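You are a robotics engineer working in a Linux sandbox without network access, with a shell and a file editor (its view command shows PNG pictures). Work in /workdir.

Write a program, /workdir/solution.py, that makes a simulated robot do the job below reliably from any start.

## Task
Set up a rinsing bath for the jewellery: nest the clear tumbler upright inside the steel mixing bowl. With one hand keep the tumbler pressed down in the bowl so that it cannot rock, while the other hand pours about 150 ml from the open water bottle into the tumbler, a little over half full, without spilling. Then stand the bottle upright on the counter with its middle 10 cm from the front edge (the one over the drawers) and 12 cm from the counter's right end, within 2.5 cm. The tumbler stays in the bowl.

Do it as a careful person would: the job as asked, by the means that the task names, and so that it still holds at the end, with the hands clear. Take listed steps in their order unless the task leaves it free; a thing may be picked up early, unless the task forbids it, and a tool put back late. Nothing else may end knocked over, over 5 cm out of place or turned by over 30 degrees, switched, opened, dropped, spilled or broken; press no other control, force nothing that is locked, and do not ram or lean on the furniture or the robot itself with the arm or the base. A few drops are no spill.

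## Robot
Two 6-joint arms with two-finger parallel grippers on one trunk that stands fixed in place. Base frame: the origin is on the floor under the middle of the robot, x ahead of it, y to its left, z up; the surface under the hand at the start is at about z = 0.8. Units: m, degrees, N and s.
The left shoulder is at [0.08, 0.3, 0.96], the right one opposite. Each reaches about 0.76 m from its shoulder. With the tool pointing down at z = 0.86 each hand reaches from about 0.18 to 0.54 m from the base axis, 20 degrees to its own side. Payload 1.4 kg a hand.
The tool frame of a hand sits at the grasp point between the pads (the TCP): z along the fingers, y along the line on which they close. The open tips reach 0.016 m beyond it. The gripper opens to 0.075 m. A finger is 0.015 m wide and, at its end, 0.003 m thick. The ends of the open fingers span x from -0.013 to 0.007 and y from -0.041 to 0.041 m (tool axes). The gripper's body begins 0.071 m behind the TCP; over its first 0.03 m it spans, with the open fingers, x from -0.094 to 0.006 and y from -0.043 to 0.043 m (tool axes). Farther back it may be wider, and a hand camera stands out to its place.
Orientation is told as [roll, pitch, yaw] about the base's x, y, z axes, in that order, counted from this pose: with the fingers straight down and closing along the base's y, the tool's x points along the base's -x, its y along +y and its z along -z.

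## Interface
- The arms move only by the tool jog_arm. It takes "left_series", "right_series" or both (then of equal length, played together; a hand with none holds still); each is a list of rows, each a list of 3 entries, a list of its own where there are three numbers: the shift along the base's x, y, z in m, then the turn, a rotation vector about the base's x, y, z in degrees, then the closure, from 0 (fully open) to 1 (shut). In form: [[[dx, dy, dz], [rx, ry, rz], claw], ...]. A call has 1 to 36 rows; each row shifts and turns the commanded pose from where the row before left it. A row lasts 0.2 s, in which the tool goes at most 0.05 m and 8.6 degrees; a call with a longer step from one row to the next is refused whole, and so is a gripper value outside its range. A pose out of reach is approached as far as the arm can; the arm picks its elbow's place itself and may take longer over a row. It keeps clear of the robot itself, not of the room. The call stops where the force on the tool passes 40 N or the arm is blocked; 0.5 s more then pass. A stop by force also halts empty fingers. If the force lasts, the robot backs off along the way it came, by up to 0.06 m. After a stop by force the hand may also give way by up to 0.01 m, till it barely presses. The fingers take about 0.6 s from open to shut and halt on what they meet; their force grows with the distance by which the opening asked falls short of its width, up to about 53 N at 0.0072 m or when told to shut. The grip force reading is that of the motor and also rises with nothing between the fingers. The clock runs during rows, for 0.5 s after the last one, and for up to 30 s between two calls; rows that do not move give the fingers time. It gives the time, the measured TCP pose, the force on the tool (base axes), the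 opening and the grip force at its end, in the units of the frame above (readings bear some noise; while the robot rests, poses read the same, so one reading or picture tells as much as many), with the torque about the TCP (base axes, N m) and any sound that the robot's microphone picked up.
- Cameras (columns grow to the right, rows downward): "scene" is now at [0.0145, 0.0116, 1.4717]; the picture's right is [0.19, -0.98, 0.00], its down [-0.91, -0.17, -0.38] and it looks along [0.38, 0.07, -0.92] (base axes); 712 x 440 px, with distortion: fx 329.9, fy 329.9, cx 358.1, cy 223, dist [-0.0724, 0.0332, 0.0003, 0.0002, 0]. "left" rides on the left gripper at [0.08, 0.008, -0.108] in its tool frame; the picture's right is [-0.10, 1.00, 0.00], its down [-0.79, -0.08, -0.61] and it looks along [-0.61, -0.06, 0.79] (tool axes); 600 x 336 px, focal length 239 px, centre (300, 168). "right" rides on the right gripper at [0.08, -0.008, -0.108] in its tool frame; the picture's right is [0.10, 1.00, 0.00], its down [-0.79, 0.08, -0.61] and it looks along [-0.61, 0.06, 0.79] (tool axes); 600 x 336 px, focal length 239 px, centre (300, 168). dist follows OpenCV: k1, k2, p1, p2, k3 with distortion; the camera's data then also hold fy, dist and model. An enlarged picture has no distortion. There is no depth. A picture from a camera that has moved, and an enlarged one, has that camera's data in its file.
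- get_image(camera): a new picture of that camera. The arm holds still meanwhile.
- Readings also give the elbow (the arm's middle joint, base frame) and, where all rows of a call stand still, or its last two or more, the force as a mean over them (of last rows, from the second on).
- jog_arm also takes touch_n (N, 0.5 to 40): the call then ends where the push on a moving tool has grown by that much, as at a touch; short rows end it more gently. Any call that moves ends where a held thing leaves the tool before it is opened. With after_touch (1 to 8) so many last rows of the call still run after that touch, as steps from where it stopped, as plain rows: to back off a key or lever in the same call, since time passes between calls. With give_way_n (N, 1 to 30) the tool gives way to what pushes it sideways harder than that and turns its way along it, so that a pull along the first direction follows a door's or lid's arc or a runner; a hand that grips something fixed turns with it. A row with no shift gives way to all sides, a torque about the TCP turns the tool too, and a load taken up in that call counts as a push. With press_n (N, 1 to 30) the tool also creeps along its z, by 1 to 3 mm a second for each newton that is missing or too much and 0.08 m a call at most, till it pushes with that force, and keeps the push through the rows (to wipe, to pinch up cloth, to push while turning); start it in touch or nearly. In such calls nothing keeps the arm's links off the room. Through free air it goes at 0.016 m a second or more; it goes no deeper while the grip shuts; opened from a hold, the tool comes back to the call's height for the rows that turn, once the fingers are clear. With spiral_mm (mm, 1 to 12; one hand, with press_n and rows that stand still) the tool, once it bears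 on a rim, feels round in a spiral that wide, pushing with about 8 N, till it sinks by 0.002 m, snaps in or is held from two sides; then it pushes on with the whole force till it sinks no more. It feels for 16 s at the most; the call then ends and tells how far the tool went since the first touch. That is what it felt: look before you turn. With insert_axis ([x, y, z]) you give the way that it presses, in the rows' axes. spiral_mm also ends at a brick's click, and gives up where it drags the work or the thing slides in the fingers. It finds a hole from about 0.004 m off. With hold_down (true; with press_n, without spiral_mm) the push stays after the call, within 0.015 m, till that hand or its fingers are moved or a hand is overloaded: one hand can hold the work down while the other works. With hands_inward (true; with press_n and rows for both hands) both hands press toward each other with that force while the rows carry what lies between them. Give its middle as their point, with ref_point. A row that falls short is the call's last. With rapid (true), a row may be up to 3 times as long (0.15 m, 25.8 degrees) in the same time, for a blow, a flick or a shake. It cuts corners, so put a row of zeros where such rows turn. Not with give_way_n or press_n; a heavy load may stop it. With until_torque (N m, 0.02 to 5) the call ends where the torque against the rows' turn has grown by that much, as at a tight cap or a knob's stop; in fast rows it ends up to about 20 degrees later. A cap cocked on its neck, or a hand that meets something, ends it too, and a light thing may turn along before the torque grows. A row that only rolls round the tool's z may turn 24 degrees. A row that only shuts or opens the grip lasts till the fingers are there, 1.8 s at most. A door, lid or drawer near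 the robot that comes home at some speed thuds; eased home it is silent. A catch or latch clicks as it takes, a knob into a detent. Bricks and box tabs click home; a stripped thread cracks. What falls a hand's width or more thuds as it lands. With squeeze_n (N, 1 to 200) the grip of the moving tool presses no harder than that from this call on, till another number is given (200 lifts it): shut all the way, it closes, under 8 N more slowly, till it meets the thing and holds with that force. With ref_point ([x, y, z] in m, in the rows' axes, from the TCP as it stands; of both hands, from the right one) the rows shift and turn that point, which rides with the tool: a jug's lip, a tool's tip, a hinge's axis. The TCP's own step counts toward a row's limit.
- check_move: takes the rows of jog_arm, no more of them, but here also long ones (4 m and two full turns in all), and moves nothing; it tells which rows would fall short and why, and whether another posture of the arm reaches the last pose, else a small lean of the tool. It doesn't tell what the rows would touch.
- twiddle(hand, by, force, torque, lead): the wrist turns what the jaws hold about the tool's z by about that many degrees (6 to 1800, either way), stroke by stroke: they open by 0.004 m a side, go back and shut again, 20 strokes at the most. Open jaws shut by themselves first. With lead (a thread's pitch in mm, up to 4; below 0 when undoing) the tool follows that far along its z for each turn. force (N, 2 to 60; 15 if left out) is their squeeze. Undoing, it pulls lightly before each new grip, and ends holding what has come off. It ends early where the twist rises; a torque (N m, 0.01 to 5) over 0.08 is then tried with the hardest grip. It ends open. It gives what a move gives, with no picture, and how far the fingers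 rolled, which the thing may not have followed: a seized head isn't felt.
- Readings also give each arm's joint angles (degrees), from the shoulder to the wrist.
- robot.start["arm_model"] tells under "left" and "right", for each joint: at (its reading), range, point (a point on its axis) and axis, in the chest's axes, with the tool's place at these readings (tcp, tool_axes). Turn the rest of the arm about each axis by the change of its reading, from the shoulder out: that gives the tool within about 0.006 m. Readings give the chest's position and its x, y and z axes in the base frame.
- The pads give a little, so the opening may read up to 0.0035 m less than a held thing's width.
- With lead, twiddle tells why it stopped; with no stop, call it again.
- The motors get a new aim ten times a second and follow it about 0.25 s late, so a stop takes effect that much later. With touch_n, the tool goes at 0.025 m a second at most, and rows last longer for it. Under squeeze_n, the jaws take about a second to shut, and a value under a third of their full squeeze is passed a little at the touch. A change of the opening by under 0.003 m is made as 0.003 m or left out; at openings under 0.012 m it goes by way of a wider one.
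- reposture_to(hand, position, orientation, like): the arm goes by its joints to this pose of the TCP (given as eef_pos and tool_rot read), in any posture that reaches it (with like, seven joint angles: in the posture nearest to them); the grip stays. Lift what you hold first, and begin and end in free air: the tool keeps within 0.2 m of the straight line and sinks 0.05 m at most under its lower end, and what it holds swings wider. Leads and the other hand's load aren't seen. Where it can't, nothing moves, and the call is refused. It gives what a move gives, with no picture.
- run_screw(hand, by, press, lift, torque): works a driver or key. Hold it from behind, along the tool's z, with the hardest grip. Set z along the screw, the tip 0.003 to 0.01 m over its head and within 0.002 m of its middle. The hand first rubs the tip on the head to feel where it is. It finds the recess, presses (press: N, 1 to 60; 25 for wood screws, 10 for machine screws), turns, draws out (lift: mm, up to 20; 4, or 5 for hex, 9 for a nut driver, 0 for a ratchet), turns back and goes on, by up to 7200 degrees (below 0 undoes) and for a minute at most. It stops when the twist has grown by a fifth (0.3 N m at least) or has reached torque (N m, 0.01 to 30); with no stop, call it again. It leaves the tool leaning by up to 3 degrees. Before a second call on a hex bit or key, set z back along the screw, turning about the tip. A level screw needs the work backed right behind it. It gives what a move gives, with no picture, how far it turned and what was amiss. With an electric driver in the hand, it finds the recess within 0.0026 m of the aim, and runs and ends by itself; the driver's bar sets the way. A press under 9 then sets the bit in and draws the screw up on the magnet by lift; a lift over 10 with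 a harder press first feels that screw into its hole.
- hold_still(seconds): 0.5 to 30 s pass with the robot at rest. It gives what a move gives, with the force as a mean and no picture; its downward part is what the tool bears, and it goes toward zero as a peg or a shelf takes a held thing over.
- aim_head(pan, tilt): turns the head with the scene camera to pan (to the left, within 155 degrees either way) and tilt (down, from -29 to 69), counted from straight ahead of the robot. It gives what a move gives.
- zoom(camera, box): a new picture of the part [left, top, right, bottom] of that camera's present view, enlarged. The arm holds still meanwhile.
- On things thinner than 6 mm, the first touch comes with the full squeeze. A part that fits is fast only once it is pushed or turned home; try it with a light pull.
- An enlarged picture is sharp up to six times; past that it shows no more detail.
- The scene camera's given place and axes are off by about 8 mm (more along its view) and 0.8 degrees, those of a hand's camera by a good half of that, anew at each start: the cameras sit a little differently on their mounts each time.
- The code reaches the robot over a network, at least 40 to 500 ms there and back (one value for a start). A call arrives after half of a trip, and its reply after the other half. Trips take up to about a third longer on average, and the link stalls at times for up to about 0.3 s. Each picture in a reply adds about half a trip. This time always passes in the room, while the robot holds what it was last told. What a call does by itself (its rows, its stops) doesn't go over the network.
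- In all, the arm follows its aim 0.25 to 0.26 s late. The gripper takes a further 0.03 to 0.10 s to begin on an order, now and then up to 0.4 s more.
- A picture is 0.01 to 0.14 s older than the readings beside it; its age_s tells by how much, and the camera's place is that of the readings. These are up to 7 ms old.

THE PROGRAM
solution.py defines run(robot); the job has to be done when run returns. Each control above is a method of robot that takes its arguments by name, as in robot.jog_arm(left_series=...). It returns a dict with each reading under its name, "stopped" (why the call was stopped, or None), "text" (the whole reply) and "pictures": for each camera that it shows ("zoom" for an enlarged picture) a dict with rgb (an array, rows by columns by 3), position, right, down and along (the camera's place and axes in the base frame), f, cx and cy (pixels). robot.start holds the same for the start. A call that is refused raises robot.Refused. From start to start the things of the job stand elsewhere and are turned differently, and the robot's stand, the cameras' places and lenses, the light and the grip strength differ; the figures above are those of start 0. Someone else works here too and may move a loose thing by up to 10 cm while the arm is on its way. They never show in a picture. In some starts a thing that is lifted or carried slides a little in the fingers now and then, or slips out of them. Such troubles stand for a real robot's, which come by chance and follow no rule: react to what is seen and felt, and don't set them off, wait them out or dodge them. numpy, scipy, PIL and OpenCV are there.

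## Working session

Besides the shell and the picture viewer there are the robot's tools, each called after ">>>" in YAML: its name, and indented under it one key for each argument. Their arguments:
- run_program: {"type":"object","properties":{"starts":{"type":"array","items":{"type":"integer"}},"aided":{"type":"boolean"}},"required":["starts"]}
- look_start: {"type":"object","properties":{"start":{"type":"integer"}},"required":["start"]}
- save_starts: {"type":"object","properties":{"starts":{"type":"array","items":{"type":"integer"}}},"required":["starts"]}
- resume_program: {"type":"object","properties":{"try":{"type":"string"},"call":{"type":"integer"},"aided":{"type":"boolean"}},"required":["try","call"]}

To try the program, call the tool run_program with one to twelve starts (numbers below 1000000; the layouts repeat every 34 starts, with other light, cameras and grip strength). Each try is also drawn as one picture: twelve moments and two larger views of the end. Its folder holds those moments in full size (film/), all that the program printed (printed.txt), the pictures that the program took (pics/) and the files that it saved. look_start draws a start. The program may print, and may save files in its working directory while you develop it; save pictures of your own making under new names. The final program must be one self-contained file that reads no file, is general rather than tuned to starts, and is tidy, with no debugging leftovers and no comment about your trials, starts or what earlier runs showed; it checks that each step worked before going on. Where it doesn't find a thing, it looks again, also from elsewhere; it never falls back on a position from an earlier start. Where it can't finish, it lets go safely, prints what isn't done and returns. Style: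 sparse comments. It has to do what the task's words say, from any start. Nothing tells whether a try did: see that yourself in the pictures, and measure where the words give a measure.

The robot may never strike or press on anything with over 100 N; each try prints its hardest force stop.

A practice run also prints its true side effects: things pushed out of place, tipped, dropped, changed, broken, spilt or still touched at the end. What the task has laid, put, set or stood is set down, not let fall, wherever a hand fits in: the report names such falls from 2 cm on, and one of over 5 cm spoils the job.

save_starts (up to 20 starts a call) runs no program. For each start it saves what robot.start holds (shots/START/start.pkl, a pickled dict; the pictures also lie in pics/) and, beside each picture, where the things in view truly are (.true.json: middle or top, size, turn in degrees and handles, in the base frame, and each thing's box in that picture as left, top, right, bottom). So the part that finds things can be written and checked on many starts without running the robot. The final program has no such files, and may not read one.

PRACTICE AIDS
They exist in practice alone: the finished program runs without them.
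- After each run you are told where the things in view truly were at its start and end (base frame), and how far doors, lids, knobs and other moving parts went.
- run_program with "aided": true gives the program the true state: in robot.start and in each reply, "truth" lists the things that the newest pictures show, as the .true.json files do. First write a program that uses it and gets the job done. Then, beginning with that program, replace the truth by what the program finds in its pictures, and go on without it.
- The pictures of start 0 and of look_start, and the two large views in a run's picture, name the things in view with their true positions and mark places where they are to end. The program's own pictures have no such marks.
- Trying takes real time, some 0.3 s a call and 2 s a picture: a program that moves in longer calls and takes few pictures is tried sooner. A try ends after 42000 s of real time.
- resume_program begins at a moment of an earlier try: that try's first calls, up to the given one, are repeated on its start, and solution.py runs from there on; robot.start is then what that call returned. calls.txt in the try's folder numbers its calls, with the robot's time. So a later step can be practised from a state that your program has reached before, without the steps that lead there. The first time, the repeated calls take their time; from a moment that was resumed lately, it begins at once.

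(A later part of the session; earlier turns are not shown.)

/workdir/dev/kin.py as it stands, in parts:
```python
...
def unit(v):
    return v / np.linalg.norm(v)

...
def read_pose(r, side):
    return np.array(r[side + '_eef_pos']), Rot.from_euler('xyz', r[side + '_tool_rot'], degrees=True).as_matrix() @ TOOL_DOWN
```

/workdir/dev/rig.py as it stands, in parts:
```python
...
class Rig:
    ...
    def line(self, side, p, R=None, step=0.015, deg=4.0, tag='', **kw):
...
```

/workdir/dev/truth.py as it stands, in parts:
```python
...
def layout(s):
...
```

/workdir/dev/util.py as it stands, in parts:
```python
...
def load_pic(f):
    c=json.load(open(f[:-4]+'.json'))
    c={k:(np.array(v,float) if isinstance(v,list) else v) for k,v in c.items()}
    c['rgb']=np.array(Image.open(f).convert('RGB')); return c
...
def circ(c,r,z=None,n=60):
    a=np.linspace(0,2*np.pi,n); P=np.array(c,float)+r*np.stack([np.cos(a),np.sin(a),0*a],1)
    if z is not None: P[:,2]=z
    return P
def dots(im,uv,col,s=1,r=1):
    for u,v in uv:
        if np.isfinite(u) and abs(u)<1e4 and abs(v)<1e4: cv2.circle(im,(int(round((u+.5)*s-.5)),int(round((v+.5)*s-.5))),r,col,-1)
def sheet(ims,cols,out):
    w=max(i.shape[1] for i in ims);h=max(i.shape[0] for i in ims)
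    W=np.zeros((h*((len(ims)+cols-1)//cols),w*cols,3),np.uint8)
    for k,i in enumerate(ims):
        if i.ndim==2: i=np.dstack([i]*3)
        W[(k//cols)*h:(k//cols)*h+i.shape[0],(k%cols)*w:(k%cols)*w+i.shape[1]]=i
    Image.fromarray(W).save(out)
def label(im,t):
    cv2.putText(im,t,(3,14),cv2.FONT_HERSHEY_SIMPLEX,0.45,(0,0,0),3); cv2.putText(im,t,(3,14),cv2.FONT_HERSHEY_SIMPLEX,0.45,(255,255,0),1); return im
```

View /workdir/view/a.png

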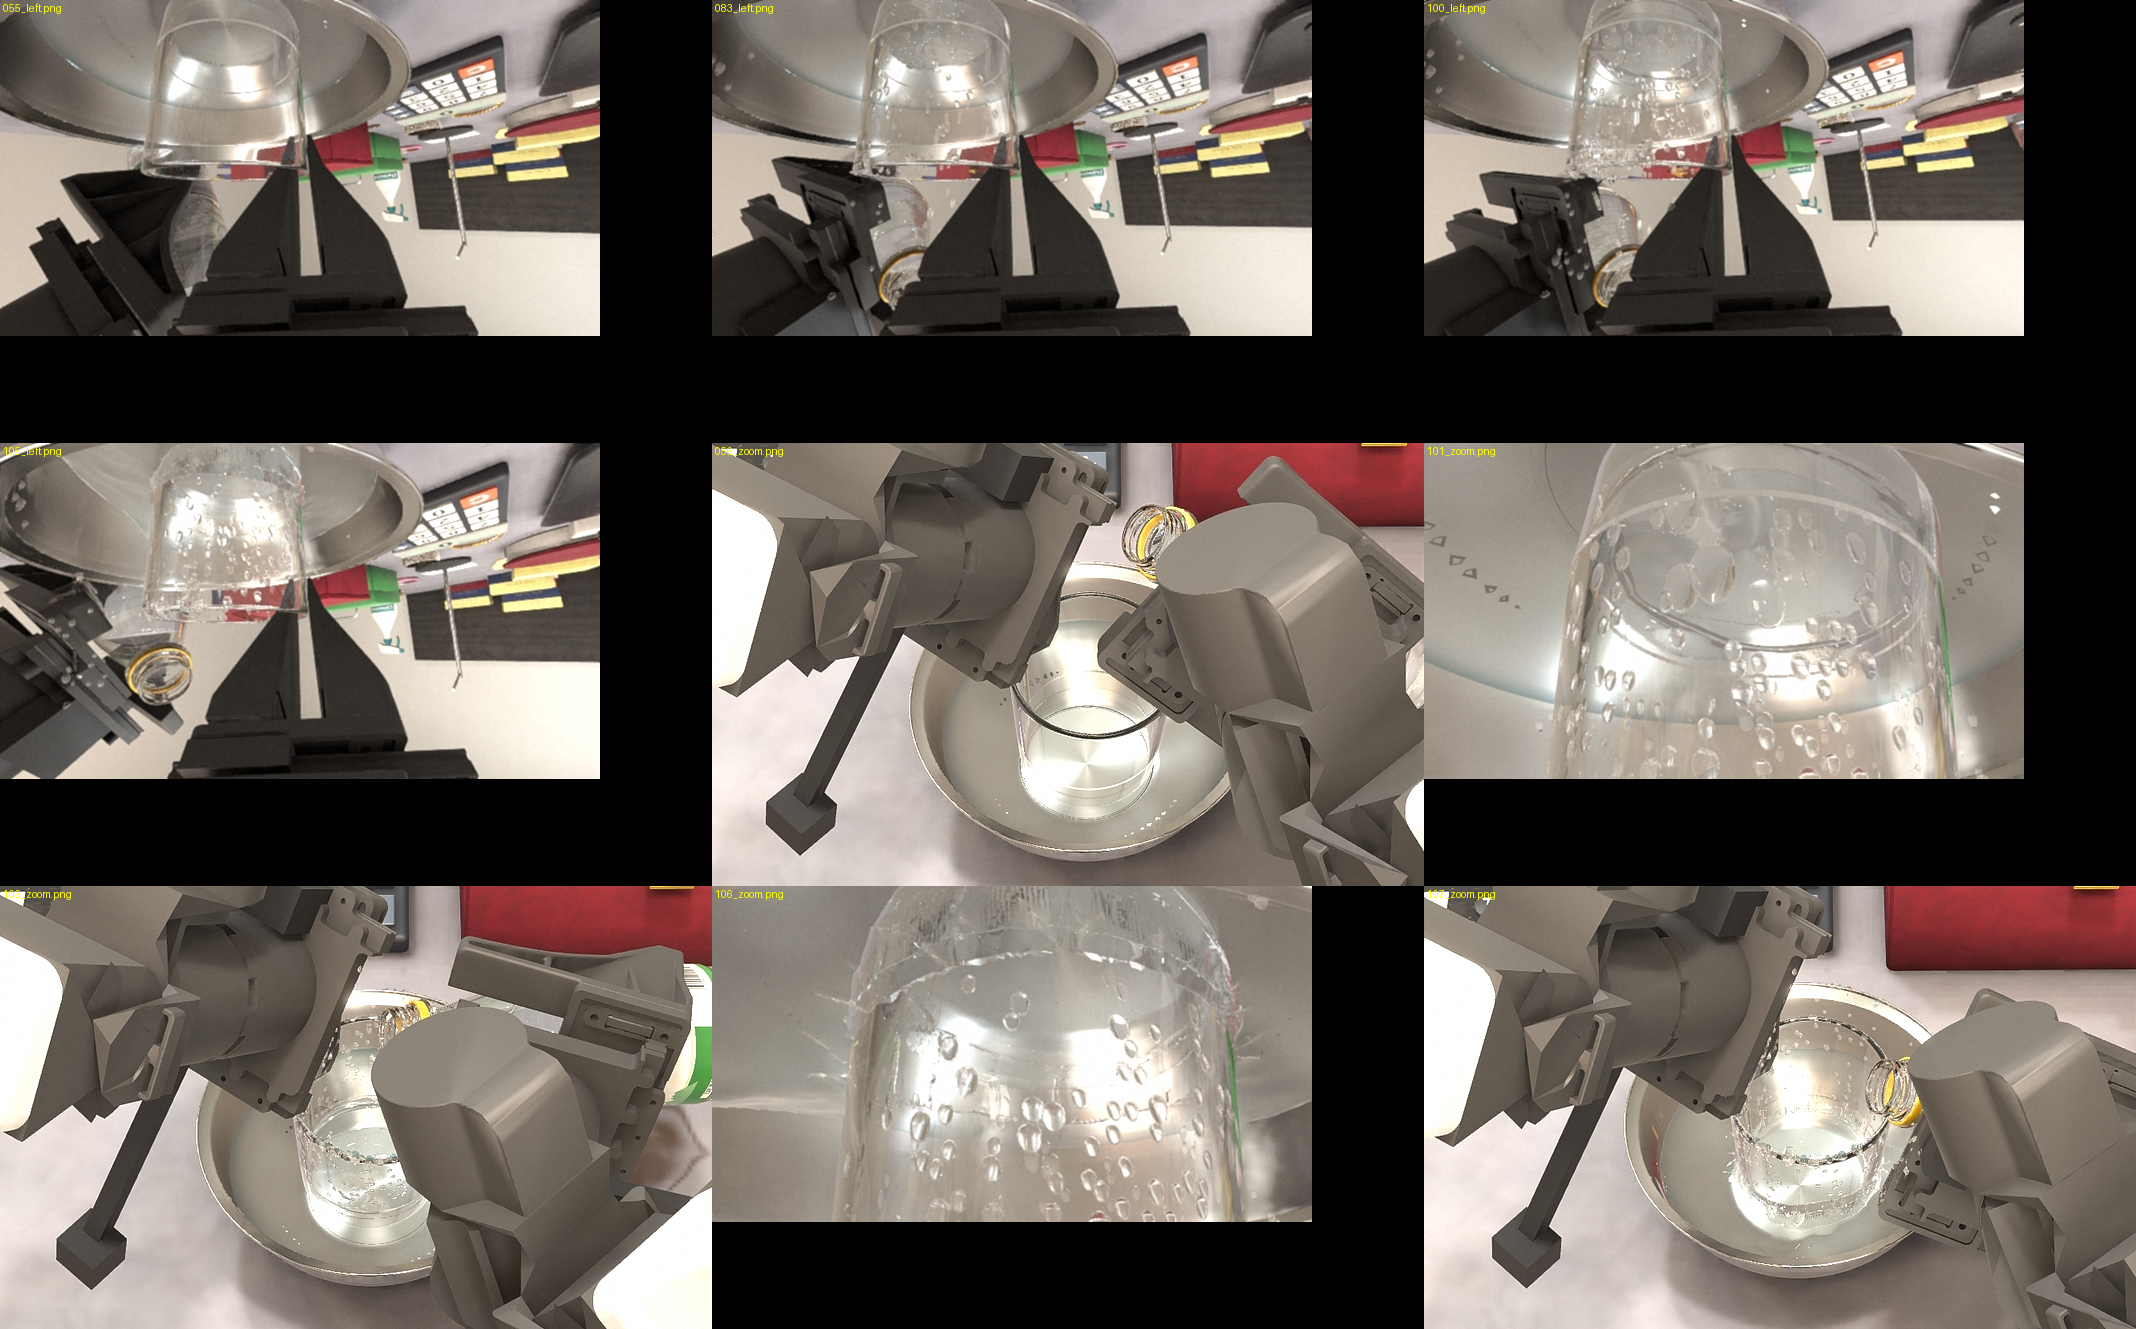

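```bash
cd /workdir && cat > dev/see.py <<'E'
class View:
    """One picture with its camera. Rows of `axes` are the picture's right, down and along."""

    def __init__(self, picture):
        self.rgb = np.ascontiguousarray(picture['rgb'])
        self.eye = np.array(picture['position'], float)
        self.axes = Rot.from_matrix(np.array([picture[k] for k in ('right', 'down', 'along')], float)).as_matrix()
        self.f, self.middle = float(picture['f']), np.array([picture['cx'], picture['cy']], float)
        self.grey = cv2.cvtColor(self.rgb, cv2.COLOR_RGB2GRAY)
        self.free = np.ones(self.grey.shape, bool)

    def project(self, points):
        d = (np.asarray(points) - self.eye) @ self.axes.T
        return self.middle + self.f * d[..., :2] / np.maximum(d[..., 2:], 1e-4)

    def rays(self, pixels):
        xy = (np.asarray(pixels, float) - self.middle) / self.f
        return np.concatenate([xy, np.ones(xy.shape[:-1] + (1,))], -1) @ self.axes

    def on_level(self, pixels, z):
        d = self.rays(pixels)
        return self.eye + d * ((z - self.eye[2]) / d[..., 2:])

    def segments(self, shortest=16):
        found = cv2.createLineSegmentDetector().detect(self.grey)[0]
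        ends = np.zeros((0, 2, 2)) if found is None else found.reshape(-1, 2, 2).astype(float)
        ends = ends[np.linalg.norm(ends[:, 1] - ends[:, 0], axis=1) > shortest]
        u, v = np.round(ends.mean(1)).astype(int).T
        return ends[self.free[np.clip(v, 0, self.grey.shape[0] - 1), np.clip(u, 0, self.grey.shape[1] - 1)]]

    def tilt_error(self):
        ends = self.segments()
        length = np.linalg.norm(ends[:, 1] - ends[:, 0], axis=1)
        a, b = self.rays(ends[:, 0]), self.rays(ends[:, 1])
        normal = np.cross(a, b)
        normal /= np.linalg.norm(normal, axis=1)[:, None]
        middle = (a + b) / np.linalg.norm(a + b, axis=1)[:, None]
        reach = np.maximum(np.sqrt(1 - middle ** 2), 0.15)
        spread = 0.004 + 0.35 / length
        weight = np.sqrt(length)
        off = lambda w: (np.abs(np.einsum('...ij,nj->...ni', Rot.from_rotvec(w).as_matrix(), normal)) / reach).min(-1)
        steps = np.radians(np.arange(-7.5, 7.6, 1.5))
        grid = np.stack(np.meshgrid(steps, steps, steps), -1).reshape(-1, 3)
        score = lambda w, blur: (weight * np.exp(-0.5 * off(w) ** 2 / (spread ** 2 + blur ** 2))).sum(-1) - 0.5 * (w ** 2).sum(-1) / 0.025 ** 2
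        best = None
        for w in grid[np.argsort(-score(grid, 0.012))[:6]]:
            fit = minimize(lambda w: -score(w, 0.0), w, method='Nelder-Mead', options={'xatol': 2e-4, 'fatol': 1e-2, 'initial_simplex': w + np.r_[np.zeros((1, 3)), 0.012 * np.eye(3)]})
            best = fit if best is None or fit.fun < best.fun else best
        return best.x, -best.fun, ends, off(best.x) < 1.5 * spread
E
cat > dev/base.py <<'E'
import sys,pickle,glob,time; sys.path.insert(0,'/workdir/dev')
from kin import *; from util import *; from truth import layout
from scipy.optimize import minimize, least_squares
np.set_printoptions(precision=2,suppress=True,linewidth=170)
E
cat > /tmp/t.py <<'E'
exec(open('dev/base.py').read()); exec(open('dev/see.py').read())
ims=[]
for s in(21,30,14):
  T=layout(s)
  for c in('left','right'):
    for f in sorted(glob.glob(f'runs/009_start{s}/pics/*_{c}.png')):
        v=View(load_pic(f)); v.free[135:,100:530]=False
        t=time.time(); w,sc,ends,ok=v.tilt_error(); 
        print(f[9:],np.degrees(w),'cam',v.axes@np.degrees(w),round(sc),len(ends),ok.sum(),round(time.time()-t,2))
        Rw=Rot.from_rotvec(w).as_matrix()
        im=cv2.resize(v.rgb,None,fx=1.5,fy=1.5,interpolation=cv2.INTER_CUBIC)
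        v.axes=v.axes@Rw.T
        for P in(circ(T['tumbler'],.04,.892),circ(T['wash bowl'],.085,.87),circ(T['water bottle'],.016,.997,16),circ(T['lid'],.015,.812,12),np.linspace(T['corner'],T['corner']+[0,.9,0],60),np.linspace(T['corner'],T['corner']+[.4,0,0],30)):
            dots(im,v.project(P),(255,0,255),1.5)
        for e,o in zip(ends,ok): cv2.line(im,*[tuple(np.round((x+.5)*1.5).astype(int)) for x in e],(0,255,0) if o else (255,0,0),1)
        if s==21: ims.append(im)
sheet([ims[i] for i in(1,2,4,7,8,10)],2,'view/a.png')
E
python /tmp/t.py
```

```text
start21/pics/000_left.png [-1.4   1.78  0.48] cam [ 1.62 -0.94 -1.36] 390 96 60 0.05
start21/pics/004_left.png [-0.9   1.97 -0.17] cam [ 1.66 -0.94 -1.05] 134 50 20 0.04
start21/pics/007_left.png [-0.5   1.5  -0.23] cam [ 1.31 -0.65 -0.63] 186 94 36 0.04
start21/pics/011_left.png [-0.48  2.   -0.29] cam [ 1.49 -0.84 -1.18] 226 123 38 0.05
start21/pics/025_left.png [ 0.22  1.88 -0.55] cam [ 1.82 -0.61 -0.44] 215 96 46 0.03
start21/pics/039_left.png [-0.43  2.42 -0.96] cam [ 2.14 -1.08 -1.11] 240 119 48 0.04
start21/pics/000_right.png [-2.31  2.74 -3.29] cam [ 2.96 -3.63  1.34] 396 89 66 0.04
start21/pics/005_right.png [-2.35  2.13 -4.25] cam [ 2.65 -4.55  0.62] 225 67 43 0.04
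start21/pics/008_right.png [-3.09  2.15 -4.47] cam [ 2.97 -5.03 -0.13] 158 102 35 0.04
start21/pics/012_right.png [ 0.53 -0.05 -2.55] cam [-0.12 -2.24  1.33] 130 101 29 0.04
start21/pics/026_right.png [ 1.84  3.2  -2.57] cam [ 2.89 -2.98  1.72] 194 101 45 0.03
start21/pics/040_right.png [ 1.    3.31 -4.22] cam [ 3.26 -4.06  1.64] 260 110 57 0.04
start30/pics/000_left.png [-0.58  3.82  2.36] cam [ 3.74  0.74 -2.45] 324 104 52 0.05
start30/pics/004_left.png [-0.58  3.96  1.59] cam [ 3.71  0.39 -2.14] 131 54 22 0.04
start30/pics/007_left.png [0.41 3.55 2.07] cam [ 3.61  1.47 -1.38] 159 88 35 0.04
start30/pics/011_left.png [-0.59  3.77  1.54] cam [ 3.07  0.48 -2.7 ] 191 128 36 0.05
start30/pics/024_left.png [-1.26  4.35  0.81] cam [ 3.98  1.11 -2.02] 238 110 47 0.04
start30/pics/037_left.png [-1.51  4.87  0.84] cam [ 4.37  0.63 -2.69] 259 121 56 0.04
start30/pics/000_right.png [-0.22 -2.61 -1.58] cam [-2.56 -1.38  0.94] 152 57 29 0.03
start30/pics/005_right.png [ 0.67 -2.49 -1.9 ] cam [-2.51 -1.56  1.23] 145 69 29 0.03
start30/pics/008_right.png [ 1.06 -2.64 -1.34] cam [-2.75 -1.06  1.09] 177 102 34 0.04
start30/pics/012_right.png [ 0.91 -2.25 -1.45] cam [-2.34 -1.52  0.45] 248 100 51 0.04
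start30/pics/025_right.png [ 2.1  -2.09 -0.58] cam [-2.47 -1.24  1.21] 169 67 36 0.03
start30/pics/038_right.png [ 1.83 -3.18 -0.71] cam [-3.49 -1.05  0.87] 185 98 41 0.04
start14/pics/000_left.png [-0.7   2.33  0.87] cam [ 2.24 -0.21 -1.27] 385 88 62 0.03
start14/pics/003_left.png [0.14 2.51 0.73] cam [ 2.48  0.27 -0.79] 148 39 23 0.03
start14/pics/007_left.png [-0.02  2.95  0.43] cam [ 2.85 -0.1  -0.85] 117 50 20 0.04
start14/pics/010_left.png [-0.33  2.91  0.14] cam [ 2.37 -0.6  -1.63] 220 110 39 0.04
start14/pics/024_left.png [-0.06  2.54 -0.22] cam [ 2.42 -0.21 -0.78] 199 100 39 0.04
start14/pics/037_left.png [-0.7   2.93 -0.18] cam [ 2.62 -0.33 -1.46] 243 123 51 0.04
start14/pics/000_right.png [-0.   -3.32 -3.88] cam [-3.29 -2.63  2.89] 303 89 60 0.04
start14/pics/004_right.png [ 2.02 -3.05 -3.76] cam [-3.27 -2.47  3.28] 244 74 46 0.04
start14/pics/008_right.png [ 2.02 -2.81 -3.6 ] cam [-3.05 -2.59  2.99] 157 70 30 0.04
start14/pics/012_right.png [ 1.95 -2.13 -3.26] cam [-2.58 -2.85  2.05] 176 82 37 0.04
start14/pics/025_right.png [ 4.32 -2.46 -0.65] cam [-3.35 -2.01  3.13] 161 64 36 0.03
start14/pics/038_right.png [ 3.47 -2.26 -2.3 ] cam [-2.9  -2.67  2.63] 227 106 44 0.04
```

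View /workdir/view/a.png

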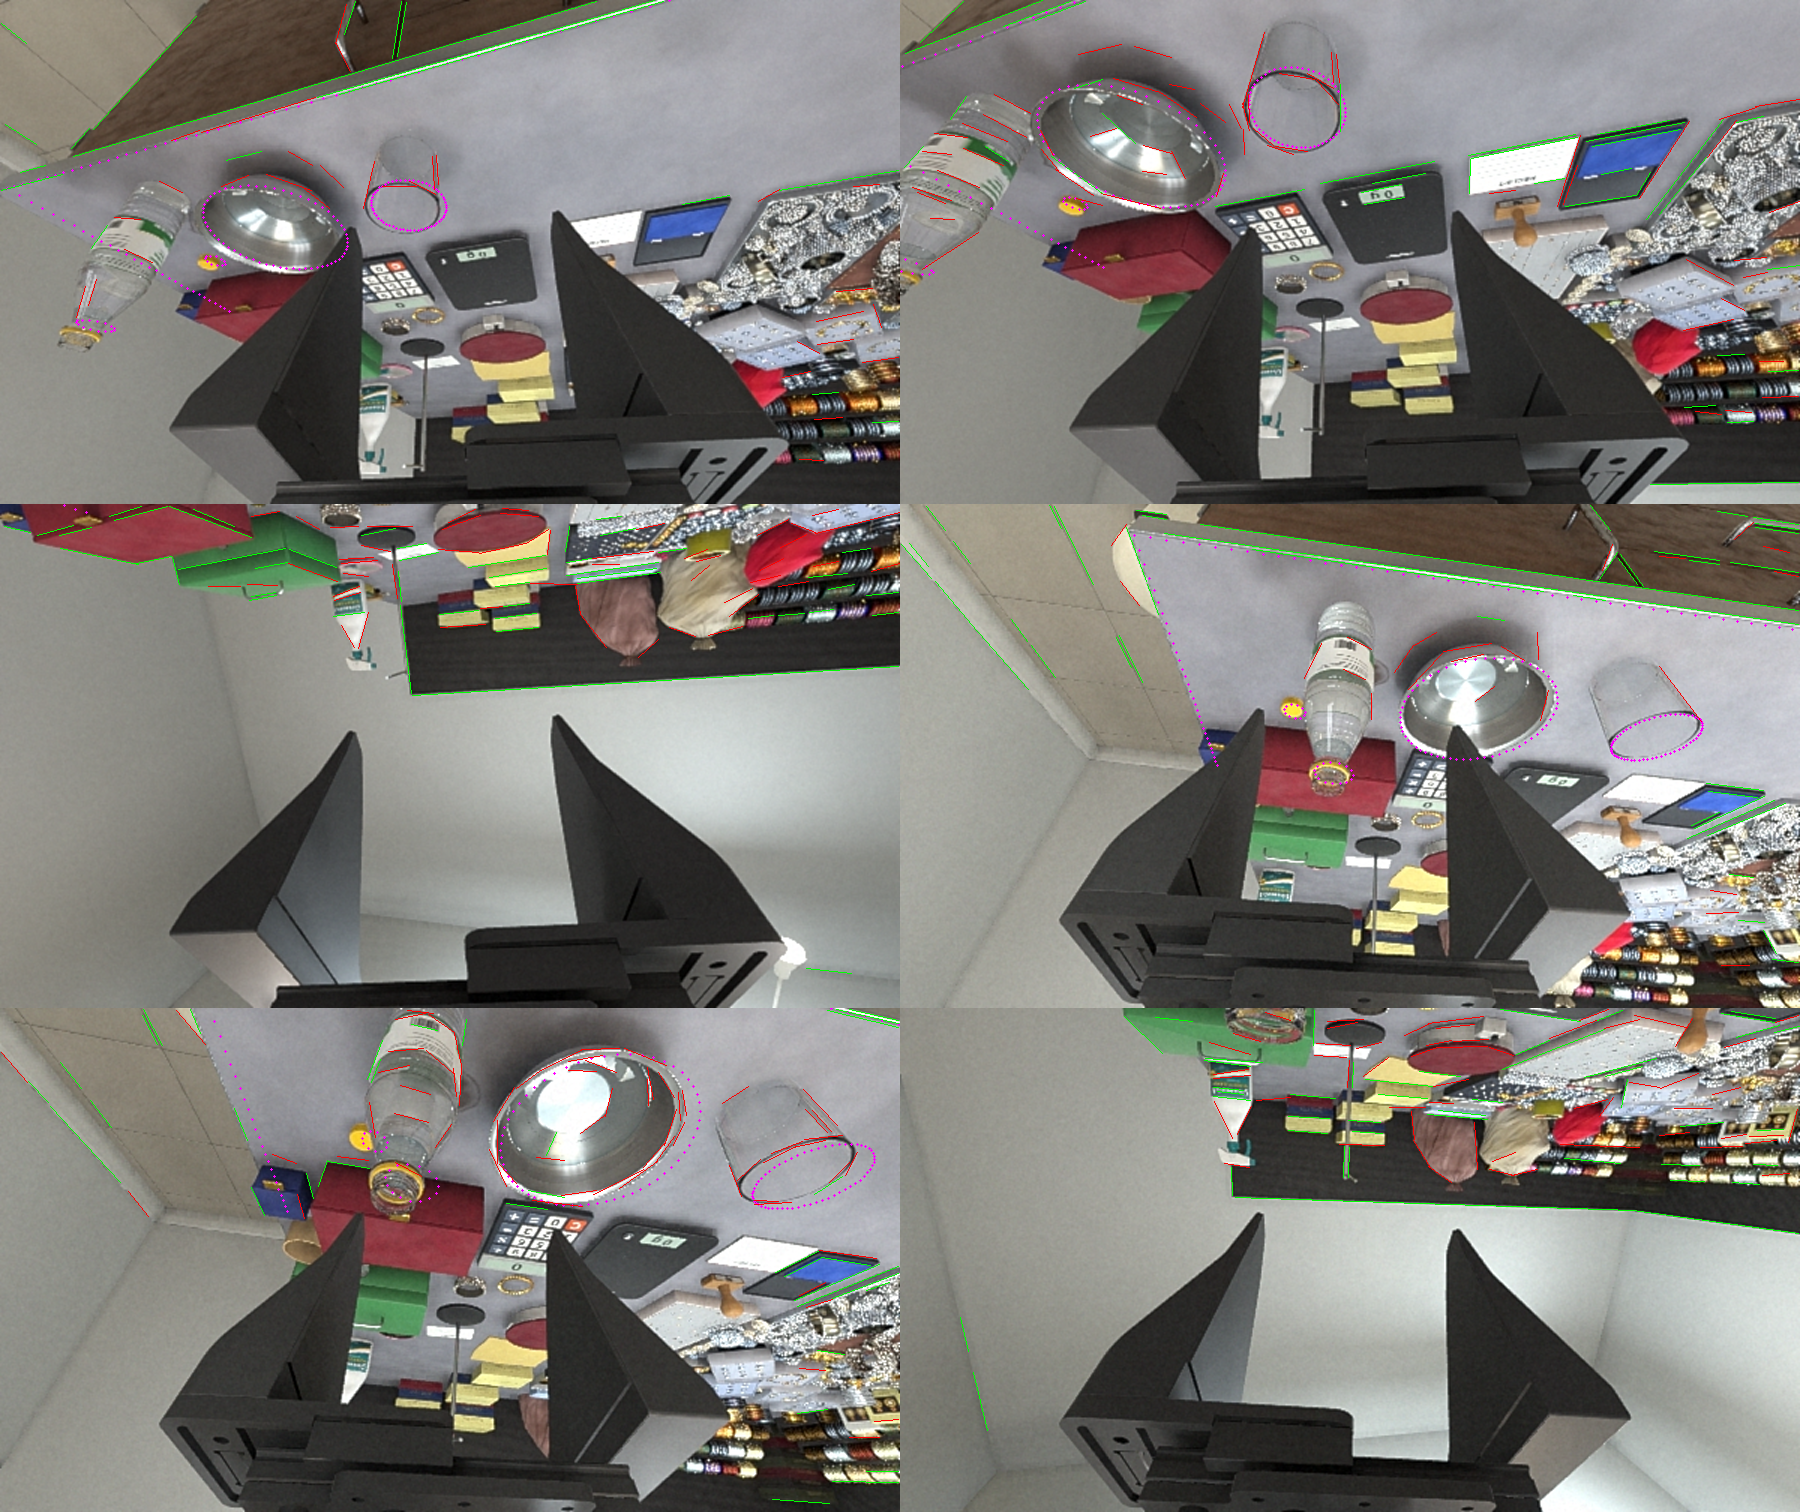

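```bash
cd /workdir && cat > /tmp/t.py <<'E'
exec(open('dev/base.py').read()); exec(open('dev/see.py').read())
ims=[]
for s in(0,3,7,12):
    r=pickle.load(open(f'shots/{s}/start.pkl','rb'))
    for c in('left','right'):
        v=View(r['pictures'][c]); p,R=read_pose(r,c)
        print(s,c,R.T@(v.eye-p)*1000,(v.axes@R)[2],v.f,v.middle)
        im=cv2.resize((255*(v.rgb/255)**0.6).astype(np.uint8),None,fx=3,fy=3,interpolation=cv2.INTER_CUBIC)
        P=[]
        for sg in(-1,1):
            for a,b in[([.007,.0375,.016],[.006,.0375,-.066]),([-.008,.0375,.016],[-.094,.0375,-.066]),([.007,.0405,.016],[.006,.0705,-.066]),([-.008,.0405,.016],[-.094,.0705,-.066])]:
                P+=list(np.linspace(a,b,20)*[1,sg,1])
        dots(im,v.project(np.array(P)@R.T+p),(255,0,255),3,1)
        ims.append(im[110*3:336*3,90*3:530*3])
sheet(ims[:4],2,'view/a.png')
E
python /tmp/t.py
```

```text
0 left [  79.57    7.87 -107.56] [-0.61 -0.06  0.79] 239.3 [300. 168.]
0 right [  79.26   -7.89 -107.94] [-0.61  0.06  0.79] 239.3 [300. 168.]
3 left [  79.88    7.56 -107.2 ] [-0.61 -0.06  0.79] 239.3 [300. 168.]
3 right [  79.52   -8.47 -107.97] [-0.61  0.06  0.79] 239.3 [300. 168.]
7 left [  79.93    7.89 -107.28] [-0.61 -0.06  0.79] 239.3 [300. 168.]
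7 right [  80.02   -8.15 -107.89] [-0.61  0.06  0.79] 239.3 [300. 168.]
12 left [  80.09    8.34 -106.71] [-0.61 -0.06  0.79] 239.3 [300. 168.]
12 right [  79.95   -7.29 -108.06] [-0.61  0.06  0.79] 239.3 [300. 168.]
```

View /workdir/view/a.png

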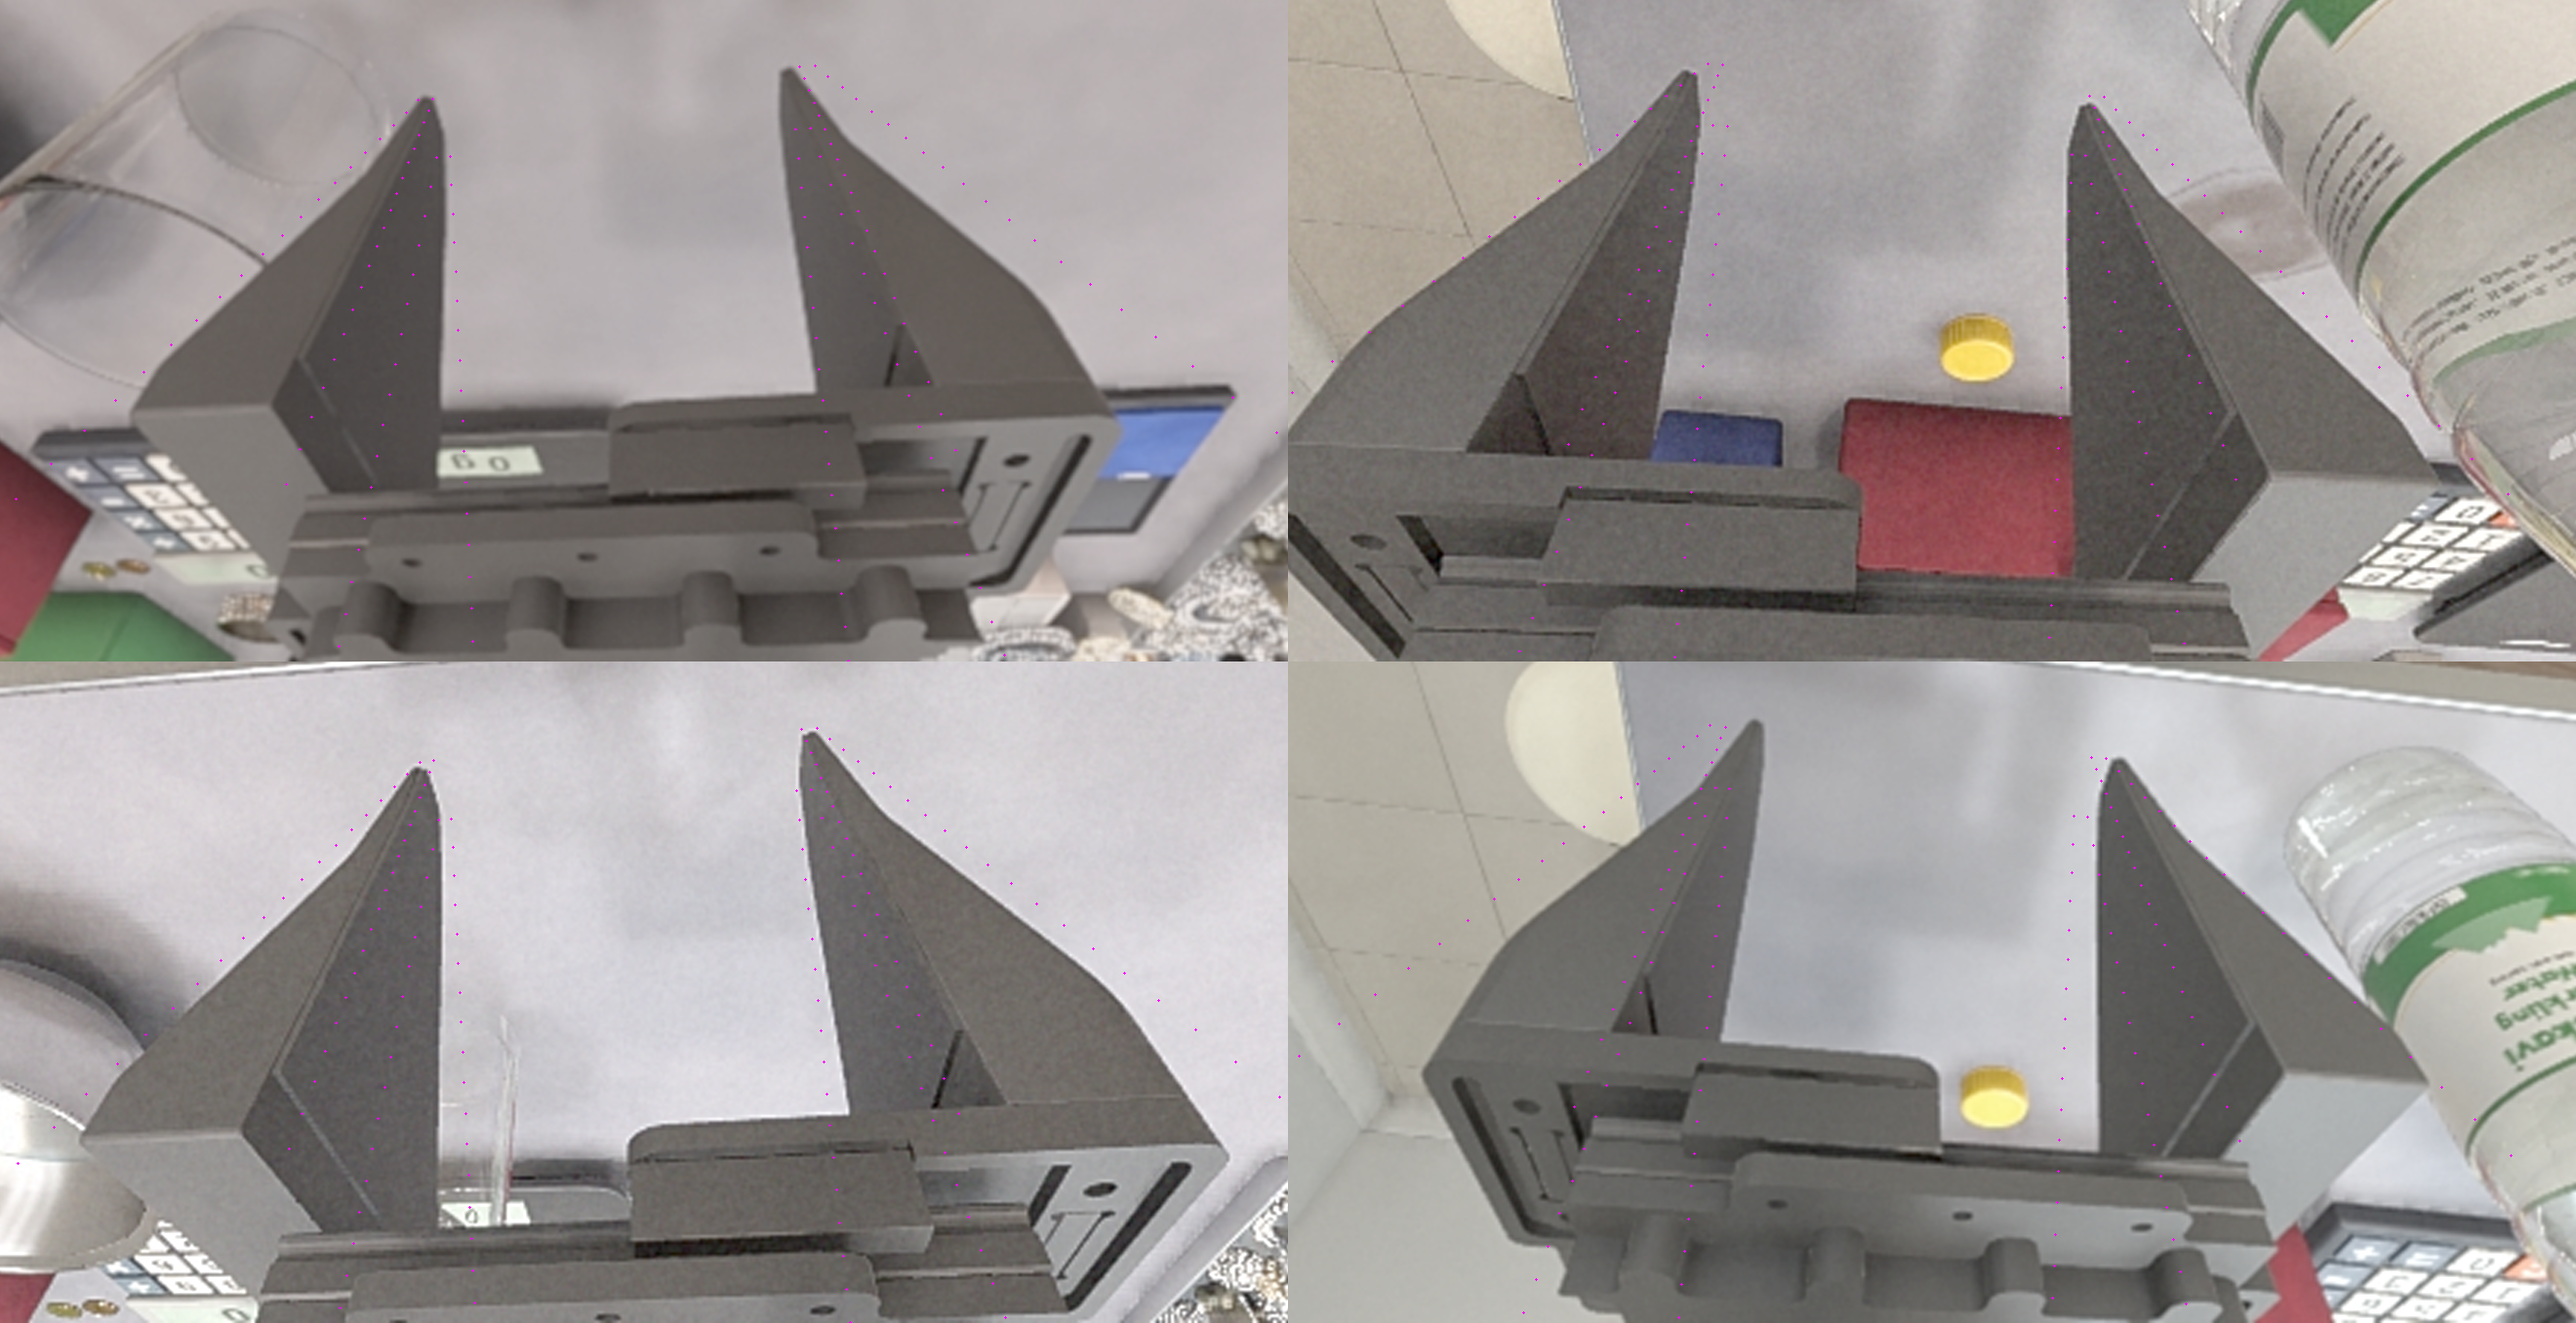

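```bash
cd /workdir && cat > /tmp/t.py <<'E'
exec(open('dev/base.py').read()); exec(open('dev/see.py').read())
D=[]
for s in range(34):
    r=pickle.load(open(f'shots/{s}/start.pkl','rb'))
    for c in('left','right'):
        v=View(r['pictures'][c]); p,R=read_pose(r,c)
        v.axes=v.axes@R; v.eye=np.array([.08,.008 if c=='left' else -.008,-.108])
        g=cv2.GaussianBlur(np.log(v.rgb.max(2).astype(np.float32)+15),(0,0),1.0)
        v.gx,v.gy=cv2.Sobel(g,cv2.CV_32F,1,0)/8,cv2.Sobel(g,cv2.CV_32F,0,1)/8; v.w=r[c+'_gripper_width']; v.name=f'{s}{c[0]}'
        D.append(v)
def outline(a,w):
    K=np.array([[a[0],0,-.04],[a[1],0,.014],[.006,0.0,.016],[.006,a[2],.016],[.006,a[3],a[4]],[.006,a[5],-.038]])
    P=[];T=[]
    for sg in(-1,1):
        k=(K+[0,w/2,0])*[1,sg,1]
        for i,n in enumerate((14,4,2,6,12)):
            u=(np.arange(n)+.5)[:,None]/n; P.append(k[i]+u*(k[i+1]-k[i])); T.append(np.tile(sg*unit(k[i+1]-k[i]),(n,1)))
    return np.concatenate(P),np.concatenate(T)
def samp(m,uv): return cv2.remap(m,uv.reshape(-1,uv.shape[-2],2).astype(np.float32),None,cv2.INTER_LINEAR).reshape(uv.shape[:-1])
def score(v,P,T,t):
    Q=P-t[...,None,:]; a=v.project(Q); d=v.project(Q+1e-4*T)-a; d/=np.linalg.norm(d,axis=-1,keepdims=True)
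    return np.tanh((samp(v.gx,a)*d[...,1]-samp(v.gy,a)*d[...,0])/0.3).mean(-1)
a=np.array([-.066,-.009,.002,.006,-.001,.025])
st=np.arange(-.012,.0121,.0015); G=np.stack(np.meshgrid(st,st,st),-1).reshape(-1,3)
for it in range(4):
    for v in D:
        P,T=outline(a,v.w)
        t=G[np.argmax(score(v,P,T,G))] if it<1 else v.t
        f=minimize(lambda t:-score(v,P,T,t),t,method='Nelder-Mead',options={'xatol':1e-4,'fatol':1e-4,'initial_simplex':t+np.r_[np.zeros((1,3)),.001*np.eye(3)]}); v.t=f.x; v.s=-f.fun
    t=np.array([v.t for v in D]); print(it,a*1000,'mean',t.mean(0)*1000,'sd',t.std(0)*1000,'score',np.mean([v.s for v in D]),min(v.s for v in D))
    for v in D: v.t=v.t-t.mean(0)*(it<3)
    if it<3: a=minimize(lambda a:-np.mean([score(v,*outline(a,v.w),v.t) for v in D[::2]+D[1::4]]),a,method='Nelder-Mead',options={'xatol':1e-4,'fatol':1e-4,'initial_simplex':a+np.r_[np.zeros((1,6)),.0015*np.eye(6)]}).x
print([(v.name,np.round(v.t*1000,1).tolist(),round(v.s,2)) for v in sorted(D,key=lambda v:v.s)[:5]],np.abs(t).max(0),set(round(v.w,3) for v in D))
ims=[]
for v in sorted(D,key=lambda v:v.s)[:4]+D[:2]:
    im=cv2.resize((255*(v.rgb/255)**0.6).astype(np.uint8),None,fx=2,fy=2,interpolation=cv2.INTER_CUBIC); dots(im,v.project(outline(a,v.w)[0]-v.t),(255,0,255),2,1); ims.append(label(im[200:560,260:960].copy(),v.name))
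sheet(ims,2,'view/a.png')
E
time python /tmp/t.py
```

```text
0 [-66.  -9.   2.   6.  -1.  25.] mean [-1.5   0.27  9.79] sd [3.51 3.24 5.61] score 0.2889914458406655 0.10444471235727085
1 [-42.89 -10.51   3.18   6.13  -5.22  20.44] mean [-0.09  0.13  2.22] sd [3.66 2.94 4.54] score 0.5781648956081323 0.21130032948014998
2 [-42.97  -6.84   2.8    8.17 -12.22  19.05] mean [-0.1   0.12  0.27] sd [3.65 2.94 4.54] score 0.6180406757091403 0.2209232494033051
3 [-42.98  -6.78   2.97   7.93 -11.54  19.1 ] mean [-0.07  0.11  0.25] sd [3.64 2.95 4.54] score 0.6181587324750073 0.2207303347846773
[('7l', [1.5, 3.5, 12.1], np.float64(0.22)), ('15l', [6.8, -0.7, -6.5], np.float64(0.31)), ('10l', [3.9, 0.5, -2.7], np.float64(0.36)), ('12l', [-2.8, 4.3, -6.0], np.float64(0.39)), ('18r', [-6.1, 0.3, 1.2], np.float64(0.39))] [0.01 0.01 0.01] {0.075}
real	0m12.493s
user	0m11.971s
sys	0m0.821s
```

View /workdir/view/a.png

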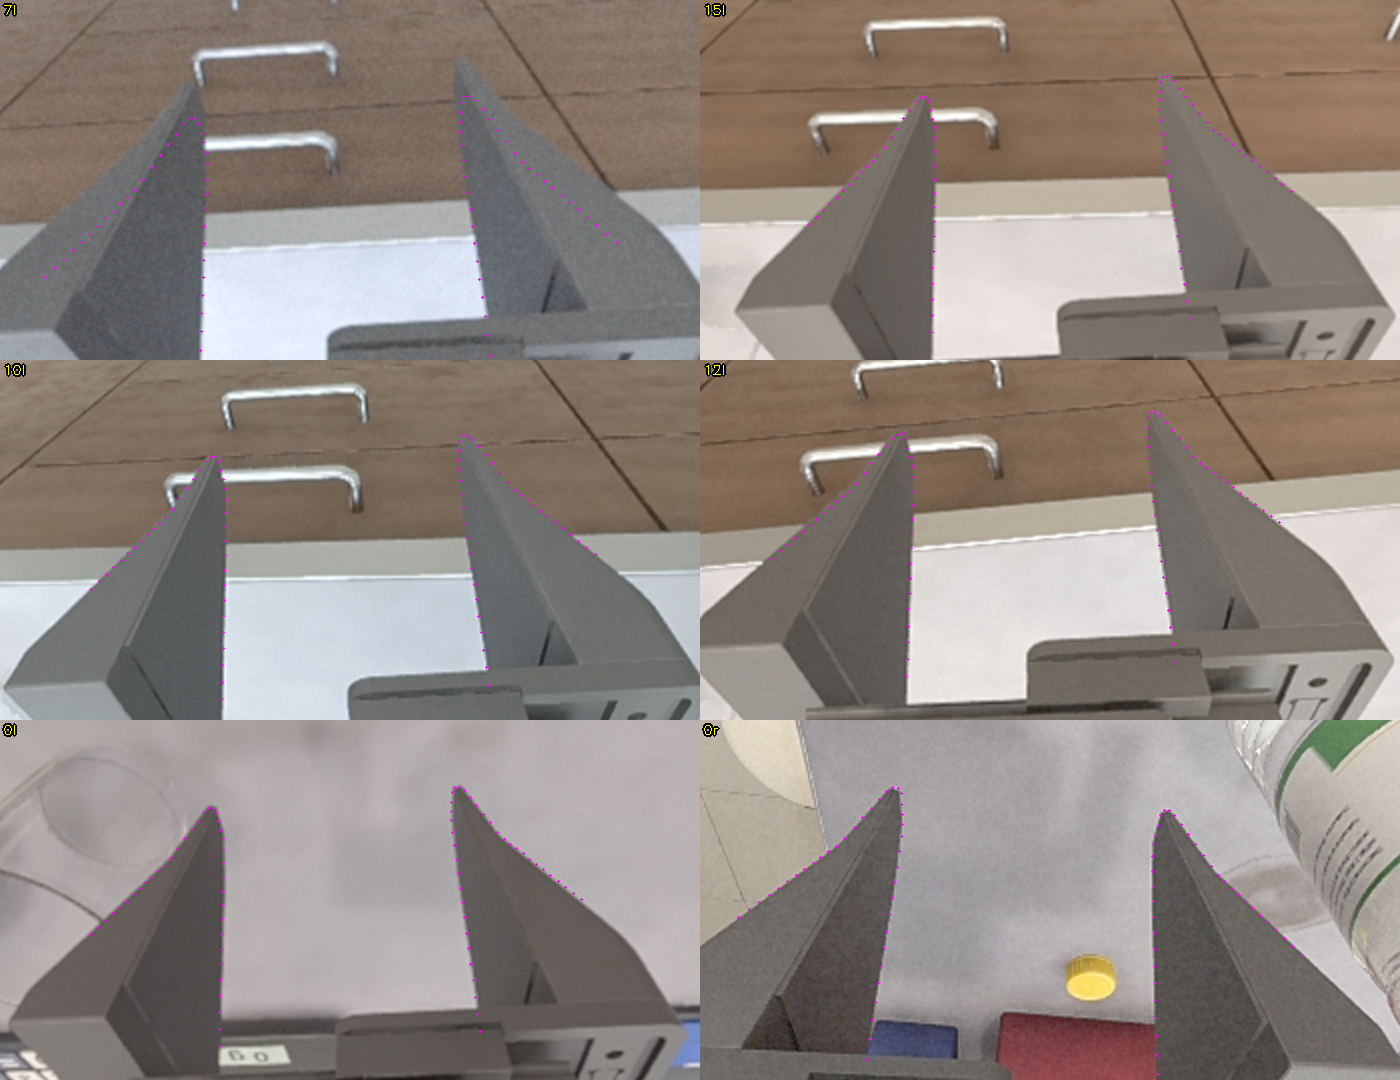

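```bash
cd /workdir && cat > /tmp/t.py <<'E'
exec(open('dev/base.py').read())
a=np.array(Image.open('runs/009_start21/pics/008_right.png'))[0:150,220:590]
b=np.array(Image.open('runs/009_start21/pics/005_right.png'))[55:205,220:590]
sheet([cv2.resize(x,None,fx=4,fy=4,interpolation=cv2.INTER_CUBIC) for x in(a,b)],1,'view/a.png')
E
python /tmp/t.py; python - <<'E'
import json
for t in json.load(open('/workdir/shots/0/pics/000_scene.true.json'))['things']:
    if t['name'] in('tumbler','wash bowl','water bottle','lid','counter packing end'): print(t)
E
ls runs/005_start5/pics/*.png | xargs -n1 basename | tr '\n' ' '
```

```text
{'name': 'tumbler', 'centre': [0.43, 0.18, 0.846], 'size': [0.08, 0.078, 0.092], 'yaw': 58.0, 'tilt': 0, 'foot_top_z': [0.8, 0.892], 'box': [302, 121, 340, 173]}
{'name': 'wash bowl', 'top': [0.425, 0.018, 0.804], 'size': [0.059, 0.059], 'yaw': -91.0}
{'name': 'water bottle', 'centre': [0.373, -0.2, 0.906], 'size': [0.064, 0.064, 0.213], 'yaw': -85.0, 'tilt': 0, 'foot_top_z': [0.8, 1.013], 'box': [471, 147, 536, 220]}
{'name': 'counter packing end', 'top': [0.49, -0.03, 0.8], 'size': [0.66, 0.25], 'yaw': -90.0}
{'name': 'lid', 'centre': [0.56, -0.25, 0.806], 'size': [0.032, 0.032, 0.013], 'yaw': -90.0, 'tilt': 0, 'foot_top_z': [0.8, 0.813], 'box': [501, 135, 516, 148]}
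{'name': 'wash bowl', 'centre': [0.425, 0.018, 0.835], 'size': [0.17, 0.167, 0.07], 'yaw': -91.0, 'tilt': 0, 'foot_top_z': [0.8, 0.87], 'box': [355, 123, 435, 192]}
000_left.png 000_right.png 000_scene.png 006_left.png 008_left.png 009_zoom.png 012_left.png 015_left.png 019_left.png 022_left.png 025_left.png 027_left.png 028_zoom.png 033_right.png 034_zoom.png 038_right.png 040_right.png 044_right.png 045_zoom.png 
```

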